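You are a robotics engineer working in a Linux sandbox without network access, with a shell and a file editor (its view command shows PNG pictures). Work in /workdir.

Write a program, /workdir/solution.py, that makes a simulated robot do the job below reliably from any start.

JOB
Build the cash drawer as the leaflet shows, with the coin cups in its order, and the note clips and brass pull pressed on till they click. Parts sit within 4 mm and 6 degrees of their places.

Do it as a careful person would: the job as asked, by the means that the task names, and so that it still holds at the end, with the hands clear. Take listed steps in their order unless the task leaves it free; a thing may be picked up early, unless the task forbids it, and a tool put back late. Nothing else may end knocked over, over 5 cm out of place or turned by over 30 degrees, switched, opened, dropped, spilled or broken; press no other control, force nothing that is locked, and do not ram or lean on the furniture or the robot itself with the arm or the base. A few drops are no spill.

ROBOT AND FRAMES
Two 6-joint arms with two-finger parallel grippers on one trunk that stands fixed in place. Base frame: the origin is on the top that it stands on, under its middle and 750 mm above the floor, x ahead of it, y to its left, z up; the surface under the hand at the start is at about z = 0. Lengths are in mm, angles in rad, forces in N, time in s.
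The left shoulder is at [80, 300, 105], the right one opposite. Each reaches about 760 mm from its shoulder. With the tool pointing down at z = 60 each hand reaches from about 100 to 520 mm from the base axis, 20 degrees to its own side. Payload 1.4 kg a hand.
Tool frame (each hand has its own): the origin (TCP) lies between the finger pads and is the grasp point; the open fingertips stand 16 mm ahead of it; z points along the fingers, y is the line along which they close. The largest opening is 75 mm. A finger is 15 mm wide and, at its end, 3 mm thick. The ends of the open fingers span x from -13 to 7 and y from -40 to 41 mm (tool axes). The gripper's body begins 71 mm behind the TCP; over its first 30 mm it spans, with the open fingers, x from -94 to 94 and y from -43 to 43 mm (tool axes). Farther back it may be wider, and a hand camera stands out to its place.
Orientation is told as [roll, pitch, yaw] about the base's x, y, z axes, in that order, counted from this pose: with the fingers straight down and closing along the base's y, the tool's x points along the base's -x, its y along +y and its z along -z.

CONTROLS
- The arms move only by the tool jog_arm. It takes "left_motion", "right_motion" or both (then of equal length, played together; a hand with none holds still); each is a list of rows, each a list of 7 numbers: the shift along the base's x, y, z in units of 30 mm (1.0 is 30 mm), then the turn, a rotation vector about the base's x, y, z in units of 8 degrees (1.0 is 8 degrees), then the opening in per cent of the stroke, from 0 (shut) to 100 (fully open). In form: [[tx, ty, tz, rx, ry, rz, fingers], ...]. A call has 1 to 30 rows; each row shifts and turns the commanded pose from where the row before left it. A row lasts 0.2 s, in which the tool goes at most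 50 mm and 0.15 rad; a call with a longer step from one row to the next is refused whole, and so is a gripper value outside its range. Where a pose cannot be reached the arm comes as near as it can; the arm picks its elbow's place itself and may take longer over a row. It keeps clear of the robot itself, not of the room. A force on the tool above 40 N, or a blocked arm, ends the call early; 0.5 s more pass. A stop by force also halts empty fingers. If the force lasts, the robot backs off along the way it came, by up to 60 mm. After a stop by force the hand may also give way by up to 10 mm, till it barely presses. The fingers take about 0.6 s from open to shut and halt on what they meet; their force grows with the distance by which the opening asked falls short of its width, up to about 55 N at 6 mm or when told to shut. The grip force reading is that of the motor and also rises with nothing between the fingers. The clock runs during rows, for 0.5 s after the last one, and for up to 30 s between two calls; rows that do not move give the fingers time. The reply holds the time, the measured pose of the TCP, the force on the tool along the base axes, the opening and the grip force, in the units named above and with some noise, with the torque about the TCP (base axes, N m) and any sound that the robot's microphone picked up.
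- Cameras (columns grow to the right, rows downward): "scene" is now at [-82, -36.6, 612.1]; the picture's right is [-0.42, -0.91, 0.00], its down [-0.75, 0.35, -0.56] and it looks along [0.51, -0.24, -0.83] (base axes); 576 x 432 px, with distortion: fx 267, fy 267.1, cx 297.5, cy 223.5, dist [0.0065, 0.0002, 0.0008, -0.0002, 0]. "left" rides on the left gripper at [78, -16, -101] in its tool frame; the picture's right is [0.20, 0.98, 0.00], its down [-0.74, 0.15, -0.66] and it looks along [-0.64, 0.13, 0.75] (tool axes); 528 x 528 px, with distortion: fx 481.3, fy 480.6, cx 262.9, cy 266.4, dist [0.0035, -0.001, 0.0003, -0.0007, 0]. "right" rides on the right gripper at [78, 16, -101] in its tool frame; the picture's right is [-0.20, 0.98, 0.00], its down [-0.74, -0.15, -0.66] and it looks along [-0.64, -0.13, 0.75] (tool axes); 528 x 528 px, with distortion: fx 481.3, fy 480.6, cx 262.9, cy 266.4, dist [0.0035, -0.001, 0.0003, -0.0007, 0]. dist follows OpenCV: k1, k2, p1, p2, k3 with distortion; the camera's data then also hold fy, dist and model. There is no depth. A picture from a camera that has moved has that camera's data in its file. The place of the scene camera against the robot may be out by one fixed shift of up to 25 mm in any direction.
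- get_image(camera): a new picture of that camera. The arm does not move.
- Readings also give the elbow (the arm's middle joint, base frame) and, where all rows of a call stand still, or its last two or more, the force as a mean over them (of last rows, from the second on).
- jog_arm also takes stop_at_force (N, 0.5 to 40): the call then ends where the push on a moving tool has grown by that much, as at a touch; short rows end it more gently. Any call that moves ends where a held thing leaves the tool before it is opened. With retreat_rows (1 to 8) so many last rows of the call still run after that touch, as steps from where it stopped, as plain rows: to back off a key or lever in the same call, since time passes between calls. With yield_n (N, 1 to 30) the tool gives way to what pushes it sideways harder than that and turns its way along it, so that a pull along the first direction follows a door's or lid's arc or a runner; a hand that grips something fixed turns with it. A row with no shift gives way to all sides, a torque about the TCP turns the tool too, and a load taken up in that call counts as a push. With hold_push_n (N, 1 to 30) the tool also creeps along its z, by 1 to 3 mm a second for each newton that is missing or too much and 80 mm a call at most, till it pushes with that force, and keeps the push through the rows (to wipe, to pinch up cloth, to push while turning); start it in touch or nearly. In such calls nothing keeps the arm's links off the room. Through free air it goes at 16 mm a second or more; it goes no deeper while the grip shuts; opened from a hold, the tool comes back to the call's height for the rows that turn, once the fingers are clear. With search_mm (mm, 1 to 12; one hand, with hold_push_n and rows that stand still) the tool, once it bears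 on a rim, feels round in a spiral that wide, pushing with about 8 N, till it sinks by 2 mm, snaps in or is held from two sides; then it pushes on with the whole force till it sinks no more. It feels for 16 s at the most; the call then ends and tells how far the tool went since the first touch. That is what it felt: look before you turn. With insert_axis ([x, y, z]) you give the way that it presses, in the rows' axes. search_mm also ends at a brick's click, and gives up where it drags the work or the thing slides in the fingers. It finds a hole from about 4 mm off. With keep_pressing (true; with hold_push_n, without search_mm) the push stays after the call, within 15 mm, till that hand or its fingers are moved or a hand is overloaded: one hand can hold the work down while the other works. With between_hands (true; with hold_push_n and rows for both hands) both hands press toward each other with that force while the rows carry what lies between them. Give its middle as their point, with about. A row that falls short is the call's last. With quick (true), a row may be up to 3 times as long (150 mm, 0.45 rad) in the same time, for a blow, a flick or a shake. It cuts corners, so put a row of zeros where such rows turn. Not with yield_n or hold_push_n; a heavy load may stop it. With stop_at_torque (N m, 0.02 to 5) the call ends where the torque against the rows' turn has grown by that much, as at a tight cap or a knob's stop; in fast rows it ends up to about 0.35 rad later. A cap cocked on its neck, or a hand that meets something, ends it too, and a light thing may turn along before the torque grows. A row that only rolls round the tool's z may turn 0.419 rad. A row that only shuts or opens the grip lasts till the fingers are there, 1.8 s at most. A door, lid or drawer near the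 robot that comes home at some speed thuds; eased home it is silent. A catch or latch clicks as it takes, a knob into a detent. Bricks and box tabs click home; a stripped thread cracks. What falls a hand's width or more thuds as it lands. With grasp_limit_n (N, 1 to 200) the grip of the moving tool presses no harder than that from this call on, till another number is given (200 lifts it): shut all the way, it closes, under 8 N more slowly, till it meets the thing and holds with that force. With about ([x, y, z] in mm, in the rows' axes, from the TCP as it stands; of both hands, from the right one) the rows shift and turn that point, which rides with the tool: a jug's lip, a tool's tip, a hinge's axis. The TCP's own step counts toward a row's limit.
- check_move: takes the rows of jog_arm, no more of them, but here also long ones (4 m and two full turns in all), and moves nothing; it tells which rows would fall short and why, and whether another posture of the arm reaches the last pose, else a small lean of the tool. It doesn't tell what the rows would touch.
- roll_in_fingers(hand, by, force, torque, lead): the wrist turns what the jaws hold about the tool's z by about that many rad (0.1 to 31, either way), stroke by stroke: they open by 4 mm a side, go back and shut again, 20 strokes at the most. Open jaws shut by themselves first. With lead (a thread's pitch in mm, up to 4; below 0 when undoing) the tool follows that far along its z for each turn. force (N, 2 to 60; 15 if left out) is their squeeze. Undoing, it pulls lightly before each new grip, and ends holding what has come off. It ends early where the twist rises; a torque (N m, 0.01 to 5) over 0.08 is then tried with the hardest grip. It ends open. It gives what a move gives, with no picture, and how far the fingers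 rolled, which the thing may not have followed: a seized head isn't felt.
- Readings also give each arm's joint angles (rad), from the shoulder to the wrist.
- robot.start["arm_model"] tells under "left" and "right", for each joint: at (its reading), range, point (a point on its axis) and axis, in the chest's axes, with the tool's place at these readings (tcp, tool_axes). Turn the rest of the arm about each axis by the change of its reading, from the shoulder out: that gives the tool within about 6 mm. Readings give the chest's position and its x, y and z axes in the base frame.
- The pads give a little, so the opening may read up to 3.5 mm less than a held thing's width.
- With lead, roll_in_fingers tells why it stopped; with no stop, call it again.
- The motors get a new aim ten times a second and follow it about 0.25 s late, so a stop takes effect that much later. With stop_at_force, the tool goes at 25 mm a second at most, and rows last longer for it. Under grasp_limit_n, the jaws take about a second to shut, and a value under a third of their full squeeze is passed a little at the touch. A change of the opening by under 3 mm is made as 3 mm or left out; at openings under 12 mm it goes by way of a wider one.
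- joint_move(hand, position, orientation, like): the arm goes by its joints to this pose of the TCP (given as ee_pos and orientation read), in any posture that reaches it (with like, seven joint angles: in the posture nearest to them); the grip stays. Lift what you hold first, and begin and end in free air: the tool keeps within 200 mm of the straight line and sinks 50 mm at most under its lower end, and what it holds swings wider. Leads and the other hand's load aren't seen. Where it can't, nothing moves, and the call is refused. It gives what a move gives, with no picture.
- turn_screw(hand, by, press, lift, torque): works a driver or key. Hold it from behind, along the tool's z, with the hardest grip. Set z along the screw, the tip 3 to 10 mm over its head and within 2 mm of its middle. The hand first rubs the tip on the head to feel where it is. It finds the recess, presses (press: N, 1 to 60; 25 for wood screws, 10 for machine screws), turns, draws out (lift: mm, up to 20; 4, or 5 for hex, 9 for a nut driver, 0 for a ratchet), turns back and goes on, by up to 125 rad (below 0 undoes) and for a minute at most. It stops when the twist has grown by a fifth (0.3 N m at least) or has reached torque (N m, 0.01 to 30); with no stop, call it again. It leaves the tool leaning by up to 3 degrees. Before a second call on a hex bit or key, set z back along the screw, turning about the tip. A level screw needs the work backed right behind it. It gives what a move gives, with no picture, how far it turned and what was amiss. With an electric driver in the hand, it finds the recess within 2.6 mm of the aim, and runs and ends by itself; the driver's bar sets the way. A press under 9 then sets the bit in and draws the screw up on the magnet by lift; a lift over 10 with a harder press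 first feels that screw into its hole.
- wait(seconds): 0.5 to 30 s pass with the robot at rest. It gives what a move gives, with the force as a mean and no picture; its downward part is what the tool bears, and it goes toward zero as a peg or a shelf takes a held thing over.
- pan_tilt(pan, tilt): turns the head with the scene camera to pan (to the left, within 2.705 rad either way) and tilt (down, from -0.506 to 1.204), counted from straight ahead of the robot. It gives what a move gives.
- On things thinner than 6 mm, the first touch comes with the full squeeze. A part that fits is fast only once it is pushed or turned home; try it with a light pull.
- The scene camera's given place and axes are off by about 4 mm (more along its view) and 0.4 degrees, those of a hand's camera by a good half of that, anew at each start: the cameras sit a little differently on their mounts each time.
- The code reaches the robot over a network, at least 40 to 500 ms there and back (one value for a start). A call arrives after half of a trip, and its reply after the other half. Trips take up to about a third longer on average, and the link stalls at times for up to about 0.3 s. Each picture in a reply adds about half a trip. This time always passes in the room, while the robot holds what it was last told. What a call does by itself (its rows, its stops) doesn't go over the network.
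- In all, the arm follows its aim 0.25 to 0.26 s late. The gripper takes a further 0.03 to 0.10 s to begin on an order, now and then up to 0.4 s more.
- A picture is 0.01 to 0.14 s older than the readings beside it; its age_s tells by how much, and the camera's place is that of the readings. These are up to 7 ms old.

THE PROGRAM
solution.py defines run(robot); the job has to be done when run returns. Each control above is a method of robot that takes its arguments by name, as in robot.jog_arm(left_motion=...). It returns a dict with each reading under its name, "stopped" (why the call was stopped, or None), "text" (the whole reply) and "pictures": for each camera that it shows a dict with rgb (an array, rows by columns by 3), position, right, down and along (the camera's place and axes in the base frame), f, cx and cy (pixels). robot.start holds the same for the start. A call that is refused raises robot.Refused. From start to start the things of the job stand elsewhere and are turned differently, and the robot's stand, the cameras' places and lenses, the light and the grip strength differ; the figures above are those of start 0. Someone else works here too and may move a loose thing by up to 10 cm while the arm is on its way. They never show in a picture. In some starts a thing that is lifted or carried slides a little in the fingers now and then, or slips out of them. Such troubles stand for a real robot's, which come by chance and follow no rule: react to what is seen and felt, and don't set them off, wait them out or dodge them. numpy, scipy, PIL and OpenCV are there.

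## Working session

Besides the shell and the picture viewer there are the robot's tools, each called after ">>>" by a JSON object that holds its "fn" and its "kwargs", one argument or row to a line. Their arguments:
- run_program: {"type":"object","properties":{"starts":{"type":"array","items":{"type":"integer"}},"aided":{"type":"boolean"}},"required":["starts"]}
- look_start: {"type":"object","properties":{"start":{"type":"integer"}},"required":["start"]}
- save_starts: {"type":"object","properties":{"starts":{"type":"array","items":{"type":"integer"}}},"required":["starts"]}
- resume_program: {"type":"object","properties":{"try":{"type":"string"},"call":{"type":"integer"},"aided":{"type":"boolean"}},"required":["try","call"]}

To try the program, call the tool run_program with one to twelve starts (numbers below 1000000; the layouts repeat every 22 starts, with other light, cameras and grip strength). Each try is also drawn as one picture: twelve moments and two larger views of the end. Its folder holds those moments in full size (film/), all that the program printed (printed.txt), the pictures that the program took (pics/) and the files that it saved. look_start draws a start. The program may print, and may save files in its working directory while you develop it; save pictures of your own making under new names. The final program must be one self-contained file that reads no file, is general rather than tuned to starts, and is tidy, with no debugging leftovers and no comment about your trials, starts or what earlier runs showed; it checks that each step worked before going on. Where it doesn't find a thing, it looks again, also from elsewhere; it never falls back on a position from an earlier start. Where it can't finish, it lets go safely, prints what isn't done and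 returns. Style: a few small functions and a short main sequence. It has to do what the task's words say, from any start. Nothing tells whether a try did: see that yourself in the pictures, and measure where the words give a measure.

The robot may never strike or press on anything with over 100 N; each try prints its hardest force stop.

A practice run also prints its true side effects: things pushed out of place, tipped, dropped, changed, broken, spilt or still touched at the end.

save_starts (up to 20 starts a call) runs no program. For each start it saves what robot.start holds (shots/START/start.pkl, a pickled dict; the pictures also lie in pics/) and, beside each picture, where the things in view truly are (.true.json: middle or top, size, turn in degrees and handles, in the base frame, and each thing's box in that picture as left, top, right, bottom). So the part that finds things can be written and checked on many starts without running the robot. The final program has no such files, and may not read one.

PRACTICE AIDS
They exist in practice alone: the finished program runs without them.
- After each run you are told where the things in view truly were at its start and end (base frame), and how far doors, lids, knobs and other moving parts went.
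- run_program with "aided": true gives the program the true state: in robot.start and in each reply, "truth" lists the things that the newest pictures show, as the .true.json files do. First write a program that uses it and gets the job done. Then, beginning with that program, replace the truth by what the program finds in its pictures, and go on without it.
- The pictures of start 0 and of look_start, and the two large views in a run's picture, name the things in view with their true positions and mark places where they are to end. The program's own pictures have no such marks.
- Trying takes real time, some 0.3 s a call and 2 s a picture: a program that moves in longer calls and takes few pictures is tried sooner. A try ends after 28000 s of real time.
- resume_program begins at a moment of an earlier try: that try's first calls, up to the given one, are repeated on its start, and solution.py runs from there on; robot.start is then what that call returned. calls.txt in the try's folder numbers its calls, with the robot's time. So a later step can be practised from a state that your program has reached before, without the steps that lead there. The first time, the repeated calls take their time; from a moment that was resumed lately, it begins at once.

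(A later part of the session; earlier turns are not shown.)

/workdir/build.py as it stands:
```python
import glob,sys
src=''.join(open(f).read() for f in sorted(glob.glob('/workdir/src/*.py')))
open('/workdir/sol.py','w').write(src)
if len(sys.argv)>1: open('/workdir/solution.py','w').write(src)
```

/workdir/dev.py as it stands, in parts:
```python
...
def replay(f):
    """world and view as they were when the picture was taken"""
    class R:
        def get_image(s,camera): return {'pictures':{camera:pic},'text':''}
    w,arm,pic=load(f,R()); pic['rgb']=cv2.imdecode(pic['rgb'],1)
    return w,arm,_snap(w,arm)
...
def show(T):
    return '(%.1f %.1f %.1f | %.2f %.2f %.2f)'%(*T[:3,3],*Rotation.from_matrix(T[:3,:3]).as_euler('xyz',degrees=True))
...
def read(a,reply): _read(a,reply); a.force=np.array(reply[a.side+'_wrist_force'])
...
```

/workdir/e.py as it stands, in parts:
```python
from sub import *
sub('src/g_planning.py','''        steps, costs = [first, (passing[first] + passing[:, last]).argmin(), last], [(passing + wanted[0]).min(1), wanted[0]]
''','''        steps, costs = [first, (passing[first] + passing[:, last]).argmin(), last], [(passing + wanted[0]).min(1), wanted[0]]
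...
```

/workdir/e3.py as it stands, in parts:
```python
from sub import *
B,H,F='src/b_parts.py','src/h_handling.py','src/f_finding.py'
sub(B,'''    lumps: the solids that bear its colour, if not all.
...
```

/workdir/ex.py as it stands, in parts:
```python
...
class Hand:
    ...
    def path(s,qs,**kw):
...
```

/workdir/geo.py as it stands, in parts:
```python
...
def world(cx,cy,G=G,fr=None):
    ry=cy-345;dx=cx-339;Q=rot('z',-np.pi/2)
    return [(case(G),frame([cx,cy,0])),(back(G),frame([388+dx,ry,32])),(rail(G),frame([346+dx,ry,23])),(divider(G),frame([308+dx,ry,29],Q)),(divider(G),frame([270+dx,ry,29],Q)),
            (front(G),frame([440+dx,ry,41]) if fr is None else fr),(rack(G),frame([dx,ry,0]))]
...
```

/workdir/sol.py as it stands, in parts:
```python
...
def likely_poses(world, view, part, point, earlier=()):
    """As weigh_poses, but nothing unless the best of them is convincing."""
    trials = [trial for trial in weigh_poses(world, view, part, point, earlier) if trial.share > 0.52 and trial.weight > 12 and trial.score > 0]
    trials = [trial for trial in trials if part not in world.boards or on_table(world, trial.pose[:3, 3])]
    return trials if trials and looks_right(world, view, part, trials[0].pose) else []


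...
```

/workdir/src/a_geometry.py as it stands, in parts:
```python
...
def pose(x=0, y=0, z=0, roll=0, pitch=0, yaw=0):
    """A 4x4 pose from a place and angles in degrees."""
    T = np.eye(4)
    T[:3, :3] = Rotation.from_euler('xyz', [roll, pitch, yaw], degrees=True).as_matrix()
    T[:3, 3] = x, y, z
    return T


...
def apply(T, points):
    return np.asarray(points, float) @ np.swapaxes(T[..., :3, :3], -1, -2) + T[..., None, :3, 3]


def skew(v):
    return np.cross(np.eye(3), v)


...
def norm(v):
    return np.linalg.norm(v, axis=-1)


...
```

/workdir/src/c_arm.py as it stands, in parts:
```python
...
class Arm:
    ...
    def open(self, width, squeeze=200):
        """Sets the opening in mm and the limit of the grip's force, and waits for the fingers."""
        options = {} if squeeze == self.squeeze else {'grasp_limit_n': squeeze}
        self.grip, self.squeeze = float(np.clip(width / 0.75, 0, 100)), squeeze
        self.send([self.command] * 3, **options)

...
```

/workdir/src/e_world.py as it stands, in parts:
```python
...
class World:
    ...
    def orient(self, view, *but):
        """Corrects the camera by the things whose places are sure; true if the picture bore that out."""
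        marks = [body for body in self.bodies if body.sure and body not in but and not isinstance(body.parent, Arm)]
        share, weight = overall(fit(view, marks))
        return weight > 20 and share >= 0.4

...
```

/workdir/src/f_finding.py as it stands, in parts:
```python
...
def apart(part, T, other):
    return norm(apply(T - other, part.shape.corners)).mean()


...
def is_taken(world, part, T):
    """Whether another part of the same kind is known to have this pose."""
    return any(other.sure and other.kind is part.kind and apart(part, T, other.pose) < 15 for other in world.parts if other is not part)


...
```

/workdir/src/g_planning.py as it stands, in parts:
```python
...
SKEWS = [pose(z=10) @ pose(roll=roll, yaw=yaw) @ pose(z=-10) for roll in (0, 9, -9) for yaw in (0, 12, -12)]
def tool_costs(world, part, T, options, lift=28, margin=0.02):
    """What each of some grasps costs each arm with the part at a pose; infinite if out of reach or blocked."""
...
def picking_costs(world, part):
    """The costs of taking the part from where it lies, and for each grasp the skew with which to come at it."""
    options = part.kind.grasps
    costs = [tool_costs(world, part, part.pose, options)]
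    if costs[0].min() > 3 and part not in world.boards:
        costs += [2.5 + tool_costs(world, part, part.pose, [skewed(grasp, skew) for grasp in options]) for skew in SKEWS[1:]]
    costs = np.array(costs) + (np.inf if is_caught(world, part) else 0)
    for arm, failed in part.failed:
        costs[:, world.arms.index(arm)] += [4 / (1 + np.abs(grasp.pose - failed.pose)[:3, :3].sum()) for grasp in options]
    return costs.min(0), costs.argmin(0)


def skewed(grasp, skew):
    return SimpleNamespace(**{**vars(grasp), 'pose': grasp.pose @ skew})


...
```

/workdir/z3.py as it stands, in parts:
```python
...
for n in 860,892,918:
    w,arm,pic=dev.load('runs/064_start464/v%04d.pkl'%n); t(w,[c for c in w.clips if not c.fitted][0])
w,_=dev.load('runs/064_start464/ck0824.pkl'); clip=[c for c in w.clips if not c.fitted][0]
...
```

```bash
cd /workdir && python - <<'E'
import re
p='src/f_finding.py'; s=open(p).read()
old='''    """Whether another part of the same kind is known to have this pose."""
    return any(other.sure and other.kind is part.kind and apart(part, T, other.pose) < 15 for other in world.parts if other is not part)
'''
new='''    """Whether another part of the same kind is known to be in this place, whichever way round."""
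    poses = [other.pose for other in world.parts if other is not part and other.sure and other.kind is part.kind]
    return any(apart(part, T, other) < 15 or norm((T - other)[:3, 3]) < 12 for other in poses)
'''
assert old in s; open(p,'w').write(s.replace(old,new))
p='src/g_planning.py'; s=open(p).read()
old='''        costs += [2.5 + tool_costs(world, part, part.pose, [skewed(grasp, skew) for grasp in options]) for skew in SKEWS[1:]]
'''
new='''        for skew in SKEWS[1:]:
            twisting = 50 * abs(skew[1, 0]) * (part.pose[2, 3] > 30)
            costs.append(2.5 + twisting + tool_costs(world, part, part.pose, [skewed(grasp, skew) for grasp in options]))
'''
assert old in s; open(p,'w').write(s.replace(old,new))
E
python build.py && sed -n 40,56p src/g_planning.py && cat src/b_parts.py && cat dev.py | head -120
```

```text
def picking_costs(world, part):
    """The costs of taking the part from where it lies, and for each grasp the skew with which to come at it."""
    options = part.kind.grasps
    costs = [tool_costs(world, part, part.pose, options)]
    if costs[0].min() > 3 and part not in world.boards:
        for skew in SKEWS[1:]:
            twisting = 50 * abs(skew[1, 0]) * (part.pose[2, 3] > 30)
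            costs.append(2.5 + twisting + tool_costs(world, part, part.pose, [skewed(grasp, skew) for grasp in options]))
    costs = np.array(costs) + (np.inf if is_caught(world, part) else 0)
    for arm, failed in part.failed:
        costs[:, world.arms.index(arm)] += [4 / (1 + np.abs(grasp.pose - failed.pose)[:3, :3].sum()) for grasp in options]
    return costs.min(0), costs.argmin(0)


def skewed(grasp, skew):


# ---------------------------------------------------------------- the things of the job
# In each thing's own frame x points to the drawer's back, y to its left and z up.

def case_shape():
    def tail(z, x, neck, wide):
        return [[-103.5, 141 + s * neck, z] for s in (1, -1)] + [[x, 141 + s * wide, z] for s in (1, -1)]
    return Shape([box(-103.5, 111.5, -140, 140, 0, 8)] + mirrored(
        box(-103.5, 111.5, 140, 147, 0, 60), box(-103.5, -45.8, 135, 140, 8, 60),
        box(-39.2, 86.65, 135, 140, 8, 60), box(99.35, 111.5, 135, 140, 8, 60),
        tail(0, -111.5, 4, 6) + tail(56, -111.5, 4, 6), tail(56, -111.5, 4, 6) + tail(60, -108.4, 2.4, 4.4)))


def rack_shape():
    teeth = (-112, -94), (-86, -56), (-48, -18), (-10, 21), (35, 70), (90, 112.5)
    return Shape([box(-112, 112.5, -94, 94, 0, 6)] + mirrored(*(box(*tooth, 71, 85, 6, 16.8) for tooth in teeth)))


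def back_shape():
    holes = [box(-3.15, 3.15, y - 3.15, y + 3.15, 26, 26)[[0, 2, 6, 4]] for y in (-92, 0, 92)]
    return Shape([box(-2.1, 6, -139, 139, -26, 26), box(-6, -2.1, -42.7, 42.7, -26, 26)]
                 + mirrored(box(-6, -2.1, 49.3, 139, -26, 26)), holes)


def slab(axis, half, *outline):
    """A prism from an outline in the upright plane along x (axis 0) or y (axis 1)."""
    return [[(u, v, z), (v, u, z)][axis] for u, z in outline for v in (half, -half)]


def rail_shape():
    middle = slab(1, 3, (-42.5, -0.5), (42.5, -0.5), (42.5, 14), (41, 17), (-41, 17), (-42.5, 14))
    return Shape([box(-3, 3, -139, 139, -17, -0.5), middle]
                 + mirrored(slab(1, 3, (49.5, -0.5), (139, -0.5), (139, 17), (51, 17), (49.5, 14))))


def divider_shape():
    return Shape([slab(0, 3, (-96.5, -5.7), (-39.55, -5.7), (-39.55, -20), (-41.05, -23), (-96.5, -23)),
                  slab(0, 3, (96.5, -5.7), (-32.45, -5.7), (-32.45, -20), (-30.95, -23), (96.5, -23)),
                  box(-96.5, 96.5, -3, 3, -5.7, 11), slab(0, 3, (-28, 11), (96.5, 11), (96.5, 23), (-12, 23))])


def front_shape():
    sockets = [box(9, 9, y - 4.5, y + 4.5, -35, 19)[[0, 1, 3, 2]] for y in (-141, 141)]
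    keyhole = rod([-9, 0, 0], [-10, 0, 0], 9, 12)[:12]
    return Shape([box(-9, 9, -158, 158, -35, 30)] + mirrored(box(-9, 9, 25.7, 158, 30, 35)), sockets + [keyhole])


def cup_shape():
    def ring(a, b, cut, z):
        half = np.array([[a, b - cut, z], [a - cut, b, z], [cut - a, b, z], [-a, b - cut, z]])
        return np.r_[half, half * [-1, -1, 1]]
    rings = [ring(28, 21, 3, 30), ring(26, 19, 2, 30), ring(26.7, 19, 3, 0), ring(24.7, 17, 2, 0)]
    walls = [np.vstack([r[[i - 1, i]] for r in rings]) for i in range(8)]
    return Shape(walls + [np.r_[rings[3], ring(24.7, 17, 2, 2)], box(25, 28, -14.2, 14.2, 30, 54)])


def clip_shape():
    head = np.r_[box(-6.5, 6.5, -12, 12, 1.5, 17.1), box(-5.6, 5.6, -12.9, 12.9, 1.5, 17.1), box(-5.6, 5.6, -12, 12, 0.6, 18)]
    peg = np.r_[box(-2.9, 2.9, -2.9, 2.9, -7.3, 0.6), box(-1.5, 1.5, -1.5, 1.5, -10.4, -10.4)[::2]]
    wire = [-6.5, 9.1, 8.2], [-21.1, 9.1, 7.3], [-81.7, 9.1, -46.1]
    return Shape([head, peg, rod([-81.7, -12.8, -46.1], [-81.7, 12.8, -46.1], 3.9, 12)]
                 + mirrored(rod(*wire[:2], 0.8, 4), rod(*wire[1:], 0.8, 4)))


def pull_shape():
    return Shape([box(-11.6, 11.6, -25, 25, 0, 2.2), box(9.2, 11.6, -25, 25, -16.3, 0),
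                  box(-11.6, -9.2, -25, 25, -14.1, 0), box(-24, -9.2, -25, 25, -16.3, -14.1)])


def leaflet_shape():
    cells = [box(0, 0, y, y + 102, z, z + 89) for y in (-204, -102, 0, 102) for z in (96, 185)]
    cells += [box(0, 0, y, y + 204, 7, 96) for y in (-204, 0)]
    return Shape([apply(LEAFLET_FACE, box(0, 2, -213.5, 213.5, 0, 304))], [apply(LEAFLET_FACE, c[[0, 1, 3, 2]]) for c in cells])


@lru_cache(maxsize=None)
def finger_shape(opening, grow=0.0):
    def section(z, x0, x1, inner, outer):
        return [[x, opening / 2 + y, z] for x in (x0 - grow, x1 + grow) for y in (inner - grow / 4, outer + grow)]
    cuts = [section(15.5 + grow, -5, 5.6, 0, 2.6), section(-14.5, -26, 6, 0, 7.2),
            section(-36, -50, 6.2, 1.2, 16), section(-51, -95, 6.3, 2, 21.5), section(-70, -95, 6.3, 2, 24)]
    slider = box(-95, 10, -opening / 2 - 25, opening / 2 + 25, -80, -65)
    return Shape(mirrored(*(a + b for a, b in zip(cuts, cuts[1:]))) + [slider])


def grasps(place, width, tilts, shifts=(0,), back=0, cost=0.0, uses=('pick', 'take', 'fit'), squeeze=200):
    """Grasps that close along the y of `place` and come down its z, tilted about y, shifted along x and drawn back.

    uses: whether they serve to pick the part up, to take it from the other hand and to fit it; squeeze: the most force, in N.
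    """
    return [SimpleNamespace(pose=place @ pose(shift, pitch=tilt) @ pose(z=back, yaw=flip) @ TOOL_DOWN, width=width,
                            cost=cost + abs(shift) / 30, uses=uses, squeeze=squeeze)
            for tilt in tilts for shift in shifts for flip in (0, 180)]


def side_grasps(places, width, depth, shifts=(0,), cost=0.0, squeeze=200):
    """Grasps for a part that has fallen over, with the fingertips going `depth` past each place."""
    backs = {tilt: 15.5 + (5.6 * abs(np.sin(np.radians(tilt))) - depth) / np.cos(np.radians(tilt)) for tilt in range(-30, 31, 15)}
    return [grasp for place in places for tilt, back in backs.items()
            for grasp in grasps(place, width, [tilt], shifts, back, cost, ['pick'], squeeze)]


def flat_grasps(place, width, depth, shifts):
    """Grasps on both edges of a fallen board: deep ones where it lies hollow, else shallow or askew."""
    sides = both_sides(place)
    askew = [side @ pose(z=-width / 120 * abs(roll), roll=roll) for side in sides for roll in (17, -17)]
    return (side_grasps(sides, width, depth + 7, shifts) + side_grasps(sides, width, depth, shifts, 3)
            + side_grasps(askew, width, depth, shifts, 12))


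def passing_grasps(place, width, shifts):
    """Grasps on a board's faces that leave its middle free for the other hand."""
    return grasps(place, width, range(-40, 41, 20), shifts, cost=2, uses=('pick', 'take'))


def face_grasps(place, width, shifts):
    """Grasps on a board's faces near its middle, and shallow ones for when something stands close by."""
    return grasps(place, width, LEANS, shifts) + grasps(place @ pose(z=13), width, (-16, 0, 16), cost=12)


def both_sides(place):
    return [place @ side for side in ON_SIDES]


class Kind:
    """A sort of thing.

    rests: the ways it can lie on the table, the upright one first; propped: ways it may lie on something.
    entry: the height over its place at which it first meets the drawer; slack: the x at which it has most room there, and farther in.
    lumps: the solids that bear its colour, if not all; stride: how far apart to feel for its way in.
    """

    def __init__(self, shape, weight=0.0, holds=(), rests=(), entry=0, propped=(), lumps=(), slack=(0, 0), stride=2.1, clicks=False):
        self.shape, self.weight, self.grasps = shape, weight, holds
        for number, grasp in enumerate(holds):
            grasp.number = number
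        self.entry, self.slack, self.stride, self.clicks = entry, slack, stride, clicks
        self.rests, self.propped = [pose(z=-apply(rest, shape.corners)[:, 2].min()) @ rest for rest in rests], list(propped)
        self.lumps = [shape.solids[k] for k in lumps] or [shape.corners]
        self.topples = np.ptp(shape.corners, axis=0).min() < 8
        self.painted = Shape([shape.solids[k] for k in lumps] or shape.solids)


TOOL_DOWN = pose(pitch=180)
LEAFLET_FACE = pose(pitch=30)
LEANS = range(-24, 25, 8)
UPRIGHT, ON_SIDES, ON_ENDS = [pose()], [pose(roll=90), pose(roll=-90)], [pose(pitch=90), pose(pitch=-90)]
JIG = Kind(Shape([box(112.8, 127.8, -69.5, 69.5, 0, 11.5), box(-119.5, -104.5, -69.5, 69.5, 0, 5.4)]
                 + mirrored(box(-68.3, 68.3, 148.1, 163.1, 0, 11.5))))
CASE = Kind(case_shape())
RACK = Kind(rack_shape())
HOLDER = Kind(Shape([box(-7, 7, -70, 70, 0, 51), box(-58, -42, -134.5, -79.5, 0, 30)]))
LEAFLET = Kind(leaflet_shape())
BACK = Kind(back_shape(), 1.1,
            face_grasps(pose(z=12, yaw=90), 12, (-20, 0, 20)) + passing_grasps(pose(z=12, yaw=90), 12, (-62, 62))
            + flat_grasps(pose(yaw=90), 52, 4, (-70, -25, 25, 70)), UPRIGHT + ON_ENDS, 52)
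RAIL = Kind(rail_shape(), 0.35,
            face_grasps(pose(z=6, yaw=90), 6, (-20, 0, 20)) + passing_grasps(pose(z=6, yaw=90), 6, (-68, 68))
            + flat_grasps(pose(yaw=90), 34, 2.3, (-75, -25, 25, 75)), UPRIGHT + ON_ENDS, 52)
DIVIDER = Kind(divider_shape(), 0.3,
               face_grasps(pose(-16, z=10), 6, (0, 8)) + passing_grasps(pose(z=12), 6, (35, 65)) + passing_grasps(pose(z=2), 6, [-65])
               + flat_grasps(pose(), 46, 2.3, (0, 30, 60)) + flat_grasps(pose(z=-6), 34, 2.3, [-60]),
               UPRIGHT + ON_SIDES, 52, slack=(0.5, 2.5))
FRONT = Kind(front_shape(), 2.7,
             face_grasps(pose(z=16, yaw=90), 18, (-15, 0, 15)) + passing_grasps(pose(z=16, yaw=90), 18, (-45, 45))
             + flat_grasps(pose(z=-2.5, yaw=90), 65, 6, (-15, 15)), UPRIGHT + ON_ENDS, 54, slack=(-1.3, -0.6), stride=0.9)
CUP = Kind(cup_shape(), 0.15,
           grasps(pose(26.5, z=52, yaw=90), 3, LEANS) + grasps(pose(26.5, z=52, yaw=90), 3, (-48, -36, 36, 48), cost=2, uses=['pick'])
           + grasps(pose(z=26), 43, range(-45, 46, 15), cost=4, uses=['pick'], squeeze=20)
           + side_grasps(both_sides(pose(z=12, pitch=90)), 55, 0, squeeze=20)
           + side_grasps([pose(z=12, pitch=pitch) for pitch in (90, 180, -90)], 40, 2, squeeze=20),
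           UPRIGHT + ON_SIDES + ON_ENDS + [pose(pitch=204)], 68, slack=(0.3, -0.6))
CLIP = Kind(clip_shape(), 0.15,
            grasps(pose(z=19), 25.6, range(-40, 33, 8)) + side_grasps(both_sides(pose(-81.7, 0, -46.1, pitch=-41)), 7.8, 7)
            + side_grasps([pose(-81.7, 0, -46.1, pitch=-25.7)], 25.6, 2)
            + side_grasps([pose(-81.7, 0, -46.1, pitch=-219)], 25.6, 2, (0, 3.5))
            + side_grasps(both_sides(pose(-50, 0, -18.2, pitch=-41)), 3, 10, (-18, 0, 18), cost=40),
            [pose(pitch=25.7)] + ON_SIDES + [pose(pitch=219)], 10.4, [pose(z=50)], lumps=(0, 2), slack=(1.2, 1.2), clicks=True)
PULL = Kind(pull_shape(), 0.4,
            grasps(pose(z=5, yaw=90), 23.2, range(-40, 41, 8), (-12, 0, 12)) + grasps(pose(-5, z=4), 50, LEANS, cost=2)
            + side_grasps([pose(-8, z=-5, pitch=180), pose(z=-3, pitch=-90)], 50, 6) + side_grasps(both_sides(pose(z=-3, pitch=90)), 23.2, -16),
            UPRIGHT + ON_ENDS[:1] + [pose(pitch=180), pose(pitch=-53)] + ON_SIDES, 21.3, [pose(z=32)], clicks=True)

CLIP_WIRES, BLOCK = Shape(CLIP.shape.solids[3:]), Shape(HOLDER.shape.solids[1:])
HAND = Shape([box(-95, 12, -44, 44, -101, -71), rod([-44, 0, -101], [-44, 0, -190], 40), box(68, 104, -34, 34, -128, -92),
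              box(-10, 68, -24, 24, -145, -105)])
DRAWER = Shape([box(-140, 128, -165, 165, 0, 76)])
STAND = Shape([rod([0, 0, 0], [0, 0, 25], 55), rod([0, 0, 0], [-135, 0, 560], 30)] + mirrored(box(22, 98, 196, 404, 0, 45)))
BENCHES = Shape([box(158, 600, 62, 1200, 70, 101), box(240, 600, 62, 1200, 0, 190),
                 box(100, 155, 420, 1200, 0, 44), box(62, 155, 390, 1200, 0, 18)])
"""development wrapper: logging, checkpoints, truth"""
import os
os.environ.setdefault('OPENBLAS_NUM_THREADS','1')
import sys,pickle,time,io,copy,numpy as np,cv2
import sol
from sol import *
np.set_printoptions(precision=2,suppress=True,linewidth=200)
REG={id(v):k for k,v in vars(sol).items() if k.isupper() and isinstance(v,(Kind,Shape))}
REG.update({id(g):'%s.grasps[%d]'%(k,i) for k,v in vars(sol).items() if k.isupper() and hasattr(v,'grasps') for i,g in enumerate(v.grasps)})
REG.update({id(v.shape):k+'.shape' for k,v in vars(sol).items() if k.isupper() and hasattr(v,'grasps')})
T0,CAP=time.time(),5400
class TimeUp(BaseException): pass
class Proxy:
    def __init__(s,robot,n=0): s._r=robot; s.start=robot.start; s.Refused=robot.Refused; s.n=n; s.truth=robot.start.get('truth'); s.t=0; s.pic=None
    def __getattr__(s,k):
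        f=getattr(s._r,k)
        def g(**kw):
            if time.time()-T0>CAP or os.path.exists('/workdir/stop') or os.path.exists('stop'): raise TimeUp()
            try: r=f(**kw)
            except s.Refused as e: print('   REFUSED',k,s.n,e); s.n+=1; raise
            s.n+=1
            if isinstance(r,dict):
                if r.get('truth'): s.truth=r['truth']; s.truthn=s.n if k=='get_image' else 0
                s.t=r.get('time_s',s.t)
                if k=='get_image': s.pic=r['pictures'][kw['camera']]; s.picn=s.n; s.cam=kw['camera']
                elif k in('jog_arm','joint_move'):
                    extra=[l for l in r['text'].split('\n') if l and not l.startswith(('left_','right_','left j','right j','chest','head','time_s'))]
                    if extra: print('   [%d] %s'%(s.n,' / '.join(extra)[:300]))
            return r
        return g
View.__getstate__=lambda s:{**vars(s),'maps':{}}
class P(pickle.Pickler):
    def persistent_id(s,o):
        if isinstance(o,Proxy) or type(o).__name__=='R': return 'robot'
        return REG.get(id(o))
def dump(o,f):
    with open(f,'wb') as h: P(h).dump(o)
def load(f,robot=None):
    class U(pickle.Unpickler):
        def persistent_load(s,k): return robot if k=='robot' else eval(k,vars(sol))
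    return U(open(f,'rb')).load()
def overlay(view,bodies=None,scale=1):
    im=cv2.resize(view.rgb,None,fx=scale,fy=scale,interpolation=cv2.INTER_CUBIC)
    m=cv2.resize(view.open,None,fx=scale,fy=scale,interpolation=cv2.INTER_NEAREST)==0; im[m]=im[m]//2+[40,0,0]
    bodies=bodies or [n for n,_ in view.scene if isinstance(n,Body) and n.known]
    if bodies:
        o=view.outline(bodies,piece=8)
        for uv,t,w,b in zip(o.pixels,o.along,o.weight,o.body):
            p,q=[tuple(np.round(((uv+k*t*.55+.5)*scale-.5)*16).astype(int)) for k in(-1,1)]
            cv2.line(im,p,q,(0,255,0) if bodies[b].sure else (255,0,255),1,cv2.LINE_AA,4)
    return im if view.size[0]!=view.size[1] else im[::-1,::-1]
S=SimpleNamespace(world=None,quiet=False)
_fit,_snap=sol.fit,World.snap
def snap(self,arm=None):
    v=_snap(self,arm); r=self.robot
    if isinstance(r,Proxy):
        pic=dict(r.pic); pic['rgb']=cv2.imencode('.png',pic['rgb'])[1]; v.n=r.n
        keep,self.overview=self.overview,None; dump((self,arm,pic),'v%04d.pkl'%r.n); self.overview=keep
    return v
def fit(view,bodies,*a,**k):
    t=time.time(); before=view.camera.pose; loc={b:b.local for b in bodies}; out=_fit(view,bodies,*a,**k)
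    d=to_twist(inv(before)@view.camera.pose); n=getattr(view,'n',0)
    def moved(b):
        e=to_twist(inv(loc[b])@b.local); return '' if norm(e[:3])<.5 and norm(e[3:])<.01 else ' d%.1f/%.1f'%(norm(e[:3]),np.degrees(norm(e[3:])))
    if not S.quiet: print('  fit %d cam %.1fmm %.2fdeg %.1fs '%(n,norm(d[:3]),np.degrees(norm(d[3:])),time.time()-t)+', '.join('%s %.2f/%d%s'%(b.name[:7],s,w,moved(b)) for b,(s,w) in out.items() if w>1))
    if n and S.quiet!=2: cv2.imwrite('o%04d.jpg'%n,overlay(view)[...,::-1],[1,92])
    return out
sol.fit=fit; World.snap=snap
def replay(f):
    """world and view as they were when the picture was taken"""
    class R:
        def get_image(s,camera): return {'pictures':{camera:pic},'text':''}
    w,arm,pic=load(f,R()); pic['rgb']=cv2.imdecode(pic['rgb'],1)
    return w,arm,_snap(w,arm)
def checkpoint(w,tag,extra=None):
    dump((w,extra),'ck%04d.pkl'%w.robot.n); print('CHECKPOINT',tag,w.robot.n,'t=%.0f'%w.robot.t)
def resume(robot,run,n):
    w,e=load('/workdir/runs/%s/ck%04d.pkl'%(run,n),Proxy(robot,n)); S.world=w
    return w,e
def show(T):
    return '(%.1f %.1f %.1f | %.2f %.2f %.2f)'%(*T[:3,3],*Rotation.from_matrix(T[:3,:3]).as_euler('xyz',degrees=True))
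def calib(a):
    x=a.kalman.x; print(' ',a.side,'b',x[a.shift],'d',np.degrees(x[a.offset]),'k',x[a.scale]*100,'mount',x[a.camera.slots]*[1,1,1,57,57,57])
def truth_pose(t):
    T=pose(*t['centre'],yaw=t['yaw']+90); n=t['name']
    if 'cup' in n: return T@pose(z=-27)
    if 'clip' in n: return T@pose(39,0,17.5)
    if 'pull' in n: return T@pose(6.2,0,7)
    if 'divider' in n: return T@pose(yaw=-90)
    return T
def seed(w,things):
    """places from the truth"""
    by=lambda k:[t for t in things if k in t['name']]
    d=min(by('divider'),key=lambda t:t['centre'][0])['centre']; cx,cy=d[0]+69,d[1]+345
    w.jig.lay(pose(cx,cy),[.01,.01,.01,0,0,0]); w.case.lay(pose(cx,cy),[.1,.1,.01,0,0,.02],w.jig); w.rack.lay(pose(cx+21,cy-345),[3,3,.01,0,0,.5]); w.holder.lay(pose(cx+127,cy+315),[3,3,.01,0,0,.5])
    w.leaflet.lay(pose(cx+180,cy-240),[1,1,0,0,0,1])
    for b,t in zip(w.boards,by('back')+by('rail')+by('divider')+by('front')):
        b.lay(truth_pose(t),[.7,2,.1,.1,1,.3],w.rack if abs(t['centre'][1]-cy+345)<10 and t['centre'][0]>cx-100 else None)
    for b,t in list(zip(w.cups,by('cup')))+list(zip(w.clips,by('clip')))+list(zip([w.pull],by('pull'))):
        T=truth_pose(t)
        if b.kind is CLIP and t['centre'][2]<16: T=pose(*t['centre'],yaw=t['yaw']+90)@pose(roll=90)@pose(39,0,17.5)
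        b.lay(T,[4,4,.3,.3,.3,4])
    for b in w.bodies: b.sure=b.known

LOG=[]
_read=Arm.read
def read(a,reply): _read(a,reply); a.force=np.array(reply[a.side+'_wrist_force'])
Arm.read=read
_follow=Arm.follow
def follow(a,way,speed=40,force=np.zeros(3),still=1,free=False):
    q0=a.q
    try: out=_follow(a,way,speed,force,still,free)
    except Trouble: print('FOLLOW FAILED from',q0,'to',way[-1],'at',a.q,'cmd',a.command,show(a.pose)); raise
    return out
Arm.follow=follow
def wrap(name,before=None,after=None):
    f=getattr(sol,name)
    def g(*a,**k):
        if before: before(*a,**k)
        out=f(*a,**k)
```

```bash
cd /workdir && sed -n 120,200p dev.py && cat old/dev_stub.py && grep -n "fit 10[2-9]\|CHECK\|FIND\|FOUND\|EXAM" runs/064_start464/log.txt | cut -c1-170 | head -30
```

```text
        out=f(*a,**k)
        if after: after(out,*a,**k)
        return out
    setattr(sol,name,g); globals()[name]=g
def off(w,p): return show(inv(w.case.pose@p.goal)@p.pose) if p.goal is not None else ''
def at(w): return '[%d]'%w.robot.n if isinstance(w.robot,Proxy) else ''
KEY={'back board':'back','cross rail':'rail','oak front':'front','brass pull':'pull','note clip':'clip','divider':'divider'}
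def err(w,p):
    '''truth minus estimate, from the newest picture'''
    r=w.robot
    if not getattr(r,'truth',None) or getattr(r,'truthn',0)!=r.n: return ''
    ts=[t for t in r.truth if KEY.get(p.name,'cup') in t['name']]
    if not ts: return 'T none'
    t=min(ts,key=lambda t:norm(t['centre']-p.middle)); yaw=np.degrees(np.arctan2(p.pose[1,0],p.pose[0,0]))-(0 if p.kind is DIVIDER else 90)
    return 'T(%.1f %.1f %.1f|%.0f t%d) C(%.1f %.1f)'%(*(t['centre']-p.middle),(t['yaw']-yaw+90)%180-90,t['tilt'],w.case.pose[0,3]-339,(w.case.pose[1,3]+40)%50-25)
def timed(name,say):
    f=getattr(sol,name)
    def g(*a,**k):
        t=time.time(); out=f(*a,**k); print(say(out,*a,**k),'%.0fs'%(time.time()-t)); return out
    setattr(sol,name,g); globals()[name]=g
def tilt(T): return np.degrees(np.arccos(np.clip(-T[2,2],-1,1)))
timed('next_leg',lambda l,w,p,aside=False:'LEG %s %s %s grasp %d w%d c%.1f tilt %.0f skew %d -> %s'%(p.name,'ASIDE'*aside,l.arm.side,l.grasp.number,l.grasp.width,l.grasp.cost,tilt(p.pose@l.grasp.pose),[s is l.skew for s in SKEWS].index(True),'PASS '*len(l.passes)+('home tilt %.0f'%tilt(w.case.pose@p.goal@l.grasp.pose) if l.place is None else show(l.place))))
wrap('look_at_load',None,lambda o,w,a:print('   in hand',at(w),show(a.load.local@a.grasp.pose),'off',off(w,a.load),err(w,a.load)))
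wrap('hold',lambda a,p,g:print(' hold',at(a),'width',a.width,show(inv(p.pose@g.pose)@a.pose)))
wrap('work_in',None,lambda o,w,a,u=0:print('   WORKED to %.1f'%o,at(w),off(w,a.load)))
wrap('step_down',None,lambda o,w,a,s,d=9:print('   step',at(w),s,'top %.1f'%o[2],off(w,a.load),'F %.0f %.0f %.0f'%tuple(a.force),err(w,a.load)))
wrap('wedge_in',None,lambda o,w,a:print('   wedged',at(w),off(w,a.load),'F %.0f %.0f %.0f'%tuple(a.force)))
wrap('peck',lambda w,a,s,h:print('   peck',at(w),s))
wrap('come_over',None,lambda o,w,a,p,t:print('   over',at(w),err(w,p)))
wrap('find',lambda w,p:print('find',p.name,at(w)),lambda o,w,p:print('FOUND',p.name,at(w),show(p.pose)))
wrap('calibrate',None,lambda o,w,a:calib(a))
wrap('locate',lambda w,p:print('locate',p.name,at(w)),lambda o,w,p:print('LOCATED',p.name,at(w),show(p.pose)))
wrap('confirm',None,lambda o,w,p:o or print(' NOT CONFIRMED',p.name,at(w)))
wrap('examine',lambda w,p,x,e:print(' examine',x,at(w)))
import traceback
wrap('recover',lambda w,p:(isinstance(sys.exc_info()[1],(Trouble,type(None))) or traceback.print_exc(file=sys.stdout),print('RECOVER',at(w),[(a.side,a.width,bool(a.load)) for a in w.arms]),dump((w,None),'tr%04d.pkl'%w.robot.n)))
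wrap('pass_over',lambda w,a,o:print('PASS',at(w)),lambda r,w,a,o:print('PASSED',at(w),a.q,a.other.q))
wrap('meeting',None,lambda q,w,a,T,g,c=None:c or print('  meeting grasp %d %s'%([x is g for x in a.load.kind.grasps].index(True),q)))
wrap('read_leaflet',None,lambda o,w:(setattr(w,'read',True),print('LEAFLET',[c.colour for c in sorted(w.cups,key=lambda c:-c.goal[1,3])],at(w))))
wrap('has_moved',None,lambda o,w,v,p:o and print('HAS MOVED',p.name,at(w)))
wrap('get_ready',None,lambda o,w:checkpoint(w,'ready'))
wrap('advance',None,lambda o,w,p:p.fitted and checkpoint(w,'FITTED '+p.name))
wrap('fit_in',lambda w,a:setattr(S,'p',a.load),lambda o,w,a:print(' PLACED',at(w),S.p.sure,S.p.clicked,off(w,S.p),'%.1f'%norm(astray(w,S.p)).max(),err(w,S.p)))
_wp=sol.weigh_poses
def weigh_poses(w,v,p,*a):
    q=S.quiet; S.quiet=2
    try: tr=_wp(w,v,p,*a)
    finally: S.quiet=q
    if tr and not q:
        second=max([x.score for x in tr if apart(p,x.pose,tr[0].pose)>10],default=0)
        print('  weigh %d %.2f/%d score %d rival %d'%(getattr(v,'n',0),tr[0].share,tr[0].weight,tr[0].score,second),show(tr[0].pose),'' if looks_right(w,v,p,tr[0].pose) else 'COLOUR')
    return tr
sol.weigh_poses=weigh_poses
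_tb=sol.try_board
def try_board(*a):
    q=S.quiet; S.quiet=2
    try: t=_tb(*a)
    finally: S.quiet=q
    if t.score>8*len(a[1]) and not q: print('  board %d views %.2f/%d score %d'%(len(a[1]),t.share,t.weight,t.score),show(t.pose))
    return t
sol.try_board=try_board
wrap('examine_board',lambda w,p,x,e:print(' examine board',x,at(w)))
_tp=sol.try_pose
def try_pose(*a,**k):
    q=S.quiet; S.quiet=2
    try: return _tp(*a,**k)
    finally: S.quiet=q
sol.try_pose=try_pose
_push=Arm.push
def push(a,force=0):
    _push(a,force)
    if force: print('   press',at(a),force,off(S.world,a.load) if a.load else show(a.pose),'F',a.force)
Arm.push=push
_travel=World.travel
def travel(w,a,goal,**k):
    try: return _travel(w,a,goal,**k)
    except Trouble as e:
        print('TRAVEL FAILED',e,at(w),a.side,a.q,show(a.pose),'->',goal,show(a.forward(goal)),'room',w.room(a,np.array([a.q,goal])))
        if isinstance(w.robot,Proxy): dump((w,a,goal),'travel%d.pkl'%w.robot.n)
        raise
World.travel=travel
import sys; sys.path.insert(0,'/workdir')
from dev import main as run
53:FOUND red cup [68] (-12.8 102.7 0.1 | -0.07 -0.13 71.36)
60:FOUND green cup [76] (68.4 -125.0 0.1 | 0.32 -0.18 21.12)
69:FOUND blue cup [84] (281.5 149.1 -0.2 | 0.09 -0.01 59.08)
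76:FOUND yellow cup [90] (180.2 182.1 -0.3 | 0.04 -0.34 106.66)
83:FOUND black cup [96] (240.8 64.9 -0.4 | -0.01 -0.56 3.76)
87:  fit 102 cam 0.7mm 0.38deg 1.3s jig 0.85/32, case 0.72/16, green c 0.19/3, yellow  0.64/18, black c 0.74/82
89:  fit 102 cam 0.0mm 0.00deg 0.2s white c 0.75/112
90:FOUND white cup [102] (113.5 37.6 0.1 | -0.21 -0.28 140.54)
93:  fit 104 cam 1.4mm 0.50deg 0.8s clip ho 0.76/81, blue cu 0.63/55, note cl 0.83/55 d1.1/0.4, note cl 0.83/57
95:  fit 106 cam 0.9mm 0.27deg 1.2s clip ho 0.75/67, note cl 0.78/94 d1.1/0.9, note cl 0.77/43
97:  fit 106 cam 0.6mm 0.02deg 0.5s note cl 0.65/47 d4.1/4.7
98:FOUND note clip [106] (417.7 147.6 49.4 | -1.23 10.03 -177.71)
101:  fit 109 cam 3.8mm 0.57deg 1.0s jig 0.82/61, case 0.69/71, clip ho 0.74/81, blue cu 0.59/11, black c 0.64/23, white c 0.49/2, note cl 0.60/32
112:FOUND brass pull [120] (286.6 250.7 16.3 | 0.07 0.08 -93.01)
113:CHECKPOINT ready 120 t=335
178:CHECKPOINT FITTED back board 161 t=408
243:CHECKPOINT FITTED cross rail 201 t=479
308:CHECKPOINT FITTED divider 241 t=553
373:CHECKPOINT FITTED divider 281 t=622
454:CHECKPOINT FITTED oak front 334 t=717
500:CHECKPOINT FITTED black cup 375 t=802
566:CHECKPOINT FITTED white cup 434 t=934
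623:CHECKPOINT FITTED blue cup 496 t=1078
665:CHECKPOINT FITTED yellow cup 539 t=1185
716:CHECKPOINT FITTED red cup 580 t=1273
757:CHECKPOINT FITTED green cup 620 t=1363
824:FOUND note clip [695] (261.7 131.5 9.8 | -0.04 25.74 -94.38)
849:FOUND note clip [711] (389.0 16.8 12.7 | -90.09 0.14 -40.55)
969:CHECKPOINT FITTED note clip 785 t=1782
1038:CHECKPOINT FITTED note clip 824 t=1851
```

```bash
cd /workdir && cat > tmp/c1.py <<'E'
import sys; sys.path.insert(0,'/workdir')
from dev import *
import dev, sol
for n in 104,106:
    w,arm,v=replay('runs/064_start464/v%04d.pkl'%n)
    print([(c.known,c.sure,show(c.pose)) for c in w.clips])
    p=[c for c in w.clips if not c.sure][0]
    w.orient(v,p)
    tr=sol.likely_poses(w,v,p,apply(p.pose,[p.shape.middle])[0],[p.pose])
    print(n,[(round(t.score),show(t.pose)) for t in tr[:3]])
E
python tmp/c1.py; sed -n 200,260p dev.py
```

```text
[(True, True, '(416.1 146.8 50.3 | 0.53 -0.47 -0.05)'), (True, True, '(416.1 197.6 49.8 | -0.45 -0.25 -0.32)'), (False, False, '(414.3 145.3 51.8 | -0.23 -1.36 -1.53)')]
  fit 0 cam 1.4mm 0.50deg 0.5s clip ho 0.76/81, blue cu 0.63/55, note cl 0.83/55 d1.1/0.4, note cl 0.83/57
  weigh 0 0.50/13 score 2 rival 2 (443.2 -52.9 10.8 | 89.75 0.30 -30.99) 
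104 [(2, '(387.0 19.4 15.0 | 90.83 -4.98 139.34)')]
[(True, True, '(416.4 147.2 49.3 | 0.49 -0.14 0.10)'), (True, True, '(416.1 197.8 49.7 | -0.36 -0.37 -0.31)'), (False, False, '(414.2 145.5 51.8 | -0.24 -1.36 -1.51)')]
  fit 0 cam 0.9mm 0.27deg 0.3s clip ho 0.75/67, note cl 0.78/94 d1.1/0.9, note cl 0.77/43
106 []
World.travel=travel
_init=World.__init__
def init(w,r): _init(w,r); S.world=w
World.__init__=init
def main(robot):
    import traceback
    out=sys.stdout; sys.stdout=open('log.txt','w',buffering=1); t0=time.time()
    try:
        if os.path.exists('/workdir/from.txt'):
            r,f=[l.split() for l in open('/workdir/from.txt') if l.split()[0].split('start')[1]==os.getcwd().split('start')[1].split('_')[0]][0]; robot=Proxy(robot,int(f[2:])); w,_=load('/workdir/runs/%s/%s.pkl'%(r,f),robot); S.world=w
            sol.World=lambda r:(setattr(sol,'World',World),w)[1]; sol.get_ready=lambda w:f[:2]=='tr' and sol.recover(w,[p for p in w.parts if not p.fitted][0])
            for b in w.bodies: b.patience=26
            if hasattr(w,'read'): sol.read_leaflet=lambda w:0
        else: robot=Proxy(robot)
        if os.path.exists('/workdir/hook.py'): exec(open('/workdir/hook.py').read(),globals())
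        sol.run(robot)
    except TimeUp: print('TIME UP')
    except Exception: traceback.print_exc(file=sys.stdout)
    print('END t=%.0f calls=%d real=%.0f cpu=%.0f mem=%d'%(robot.t,robot.n,time.time()-t0,time.process_time(),__import__('resource').getrusage(0).ru_maxrss/1024))
    sys.stdout=out; print(''.join(open('log.txt').readlines()[-2:]))
```

```bash
cd /workdir && python build.py x && cp solution.py old/solution_067.py && python -c "import solution" && python -m pyflakes solution.py 2>/dev/null | head; wc solution.py; ls hook.py from.txt stop 2>&1; grep -n "open(\|pickle\|truth\|imread" solution.py
```

```text
  2207  14176 112980 solution.py
ls: cannot access 'hook.py': No such file or directory
ls: cannot access 'from.txt': No such file or directory
ls: cannot access 'stop': No such file or directory
642:    def open(self, width, squeeze=200):
1115:            arm.open(75)
1857:    arm.open(grasp.width + PLAY_ROOM)
1863:    arm.open(0, grasp.squeeze)
1901:    arm.open(arm.width + PLAY_ROOM)
1903:    arm.open(75)
```

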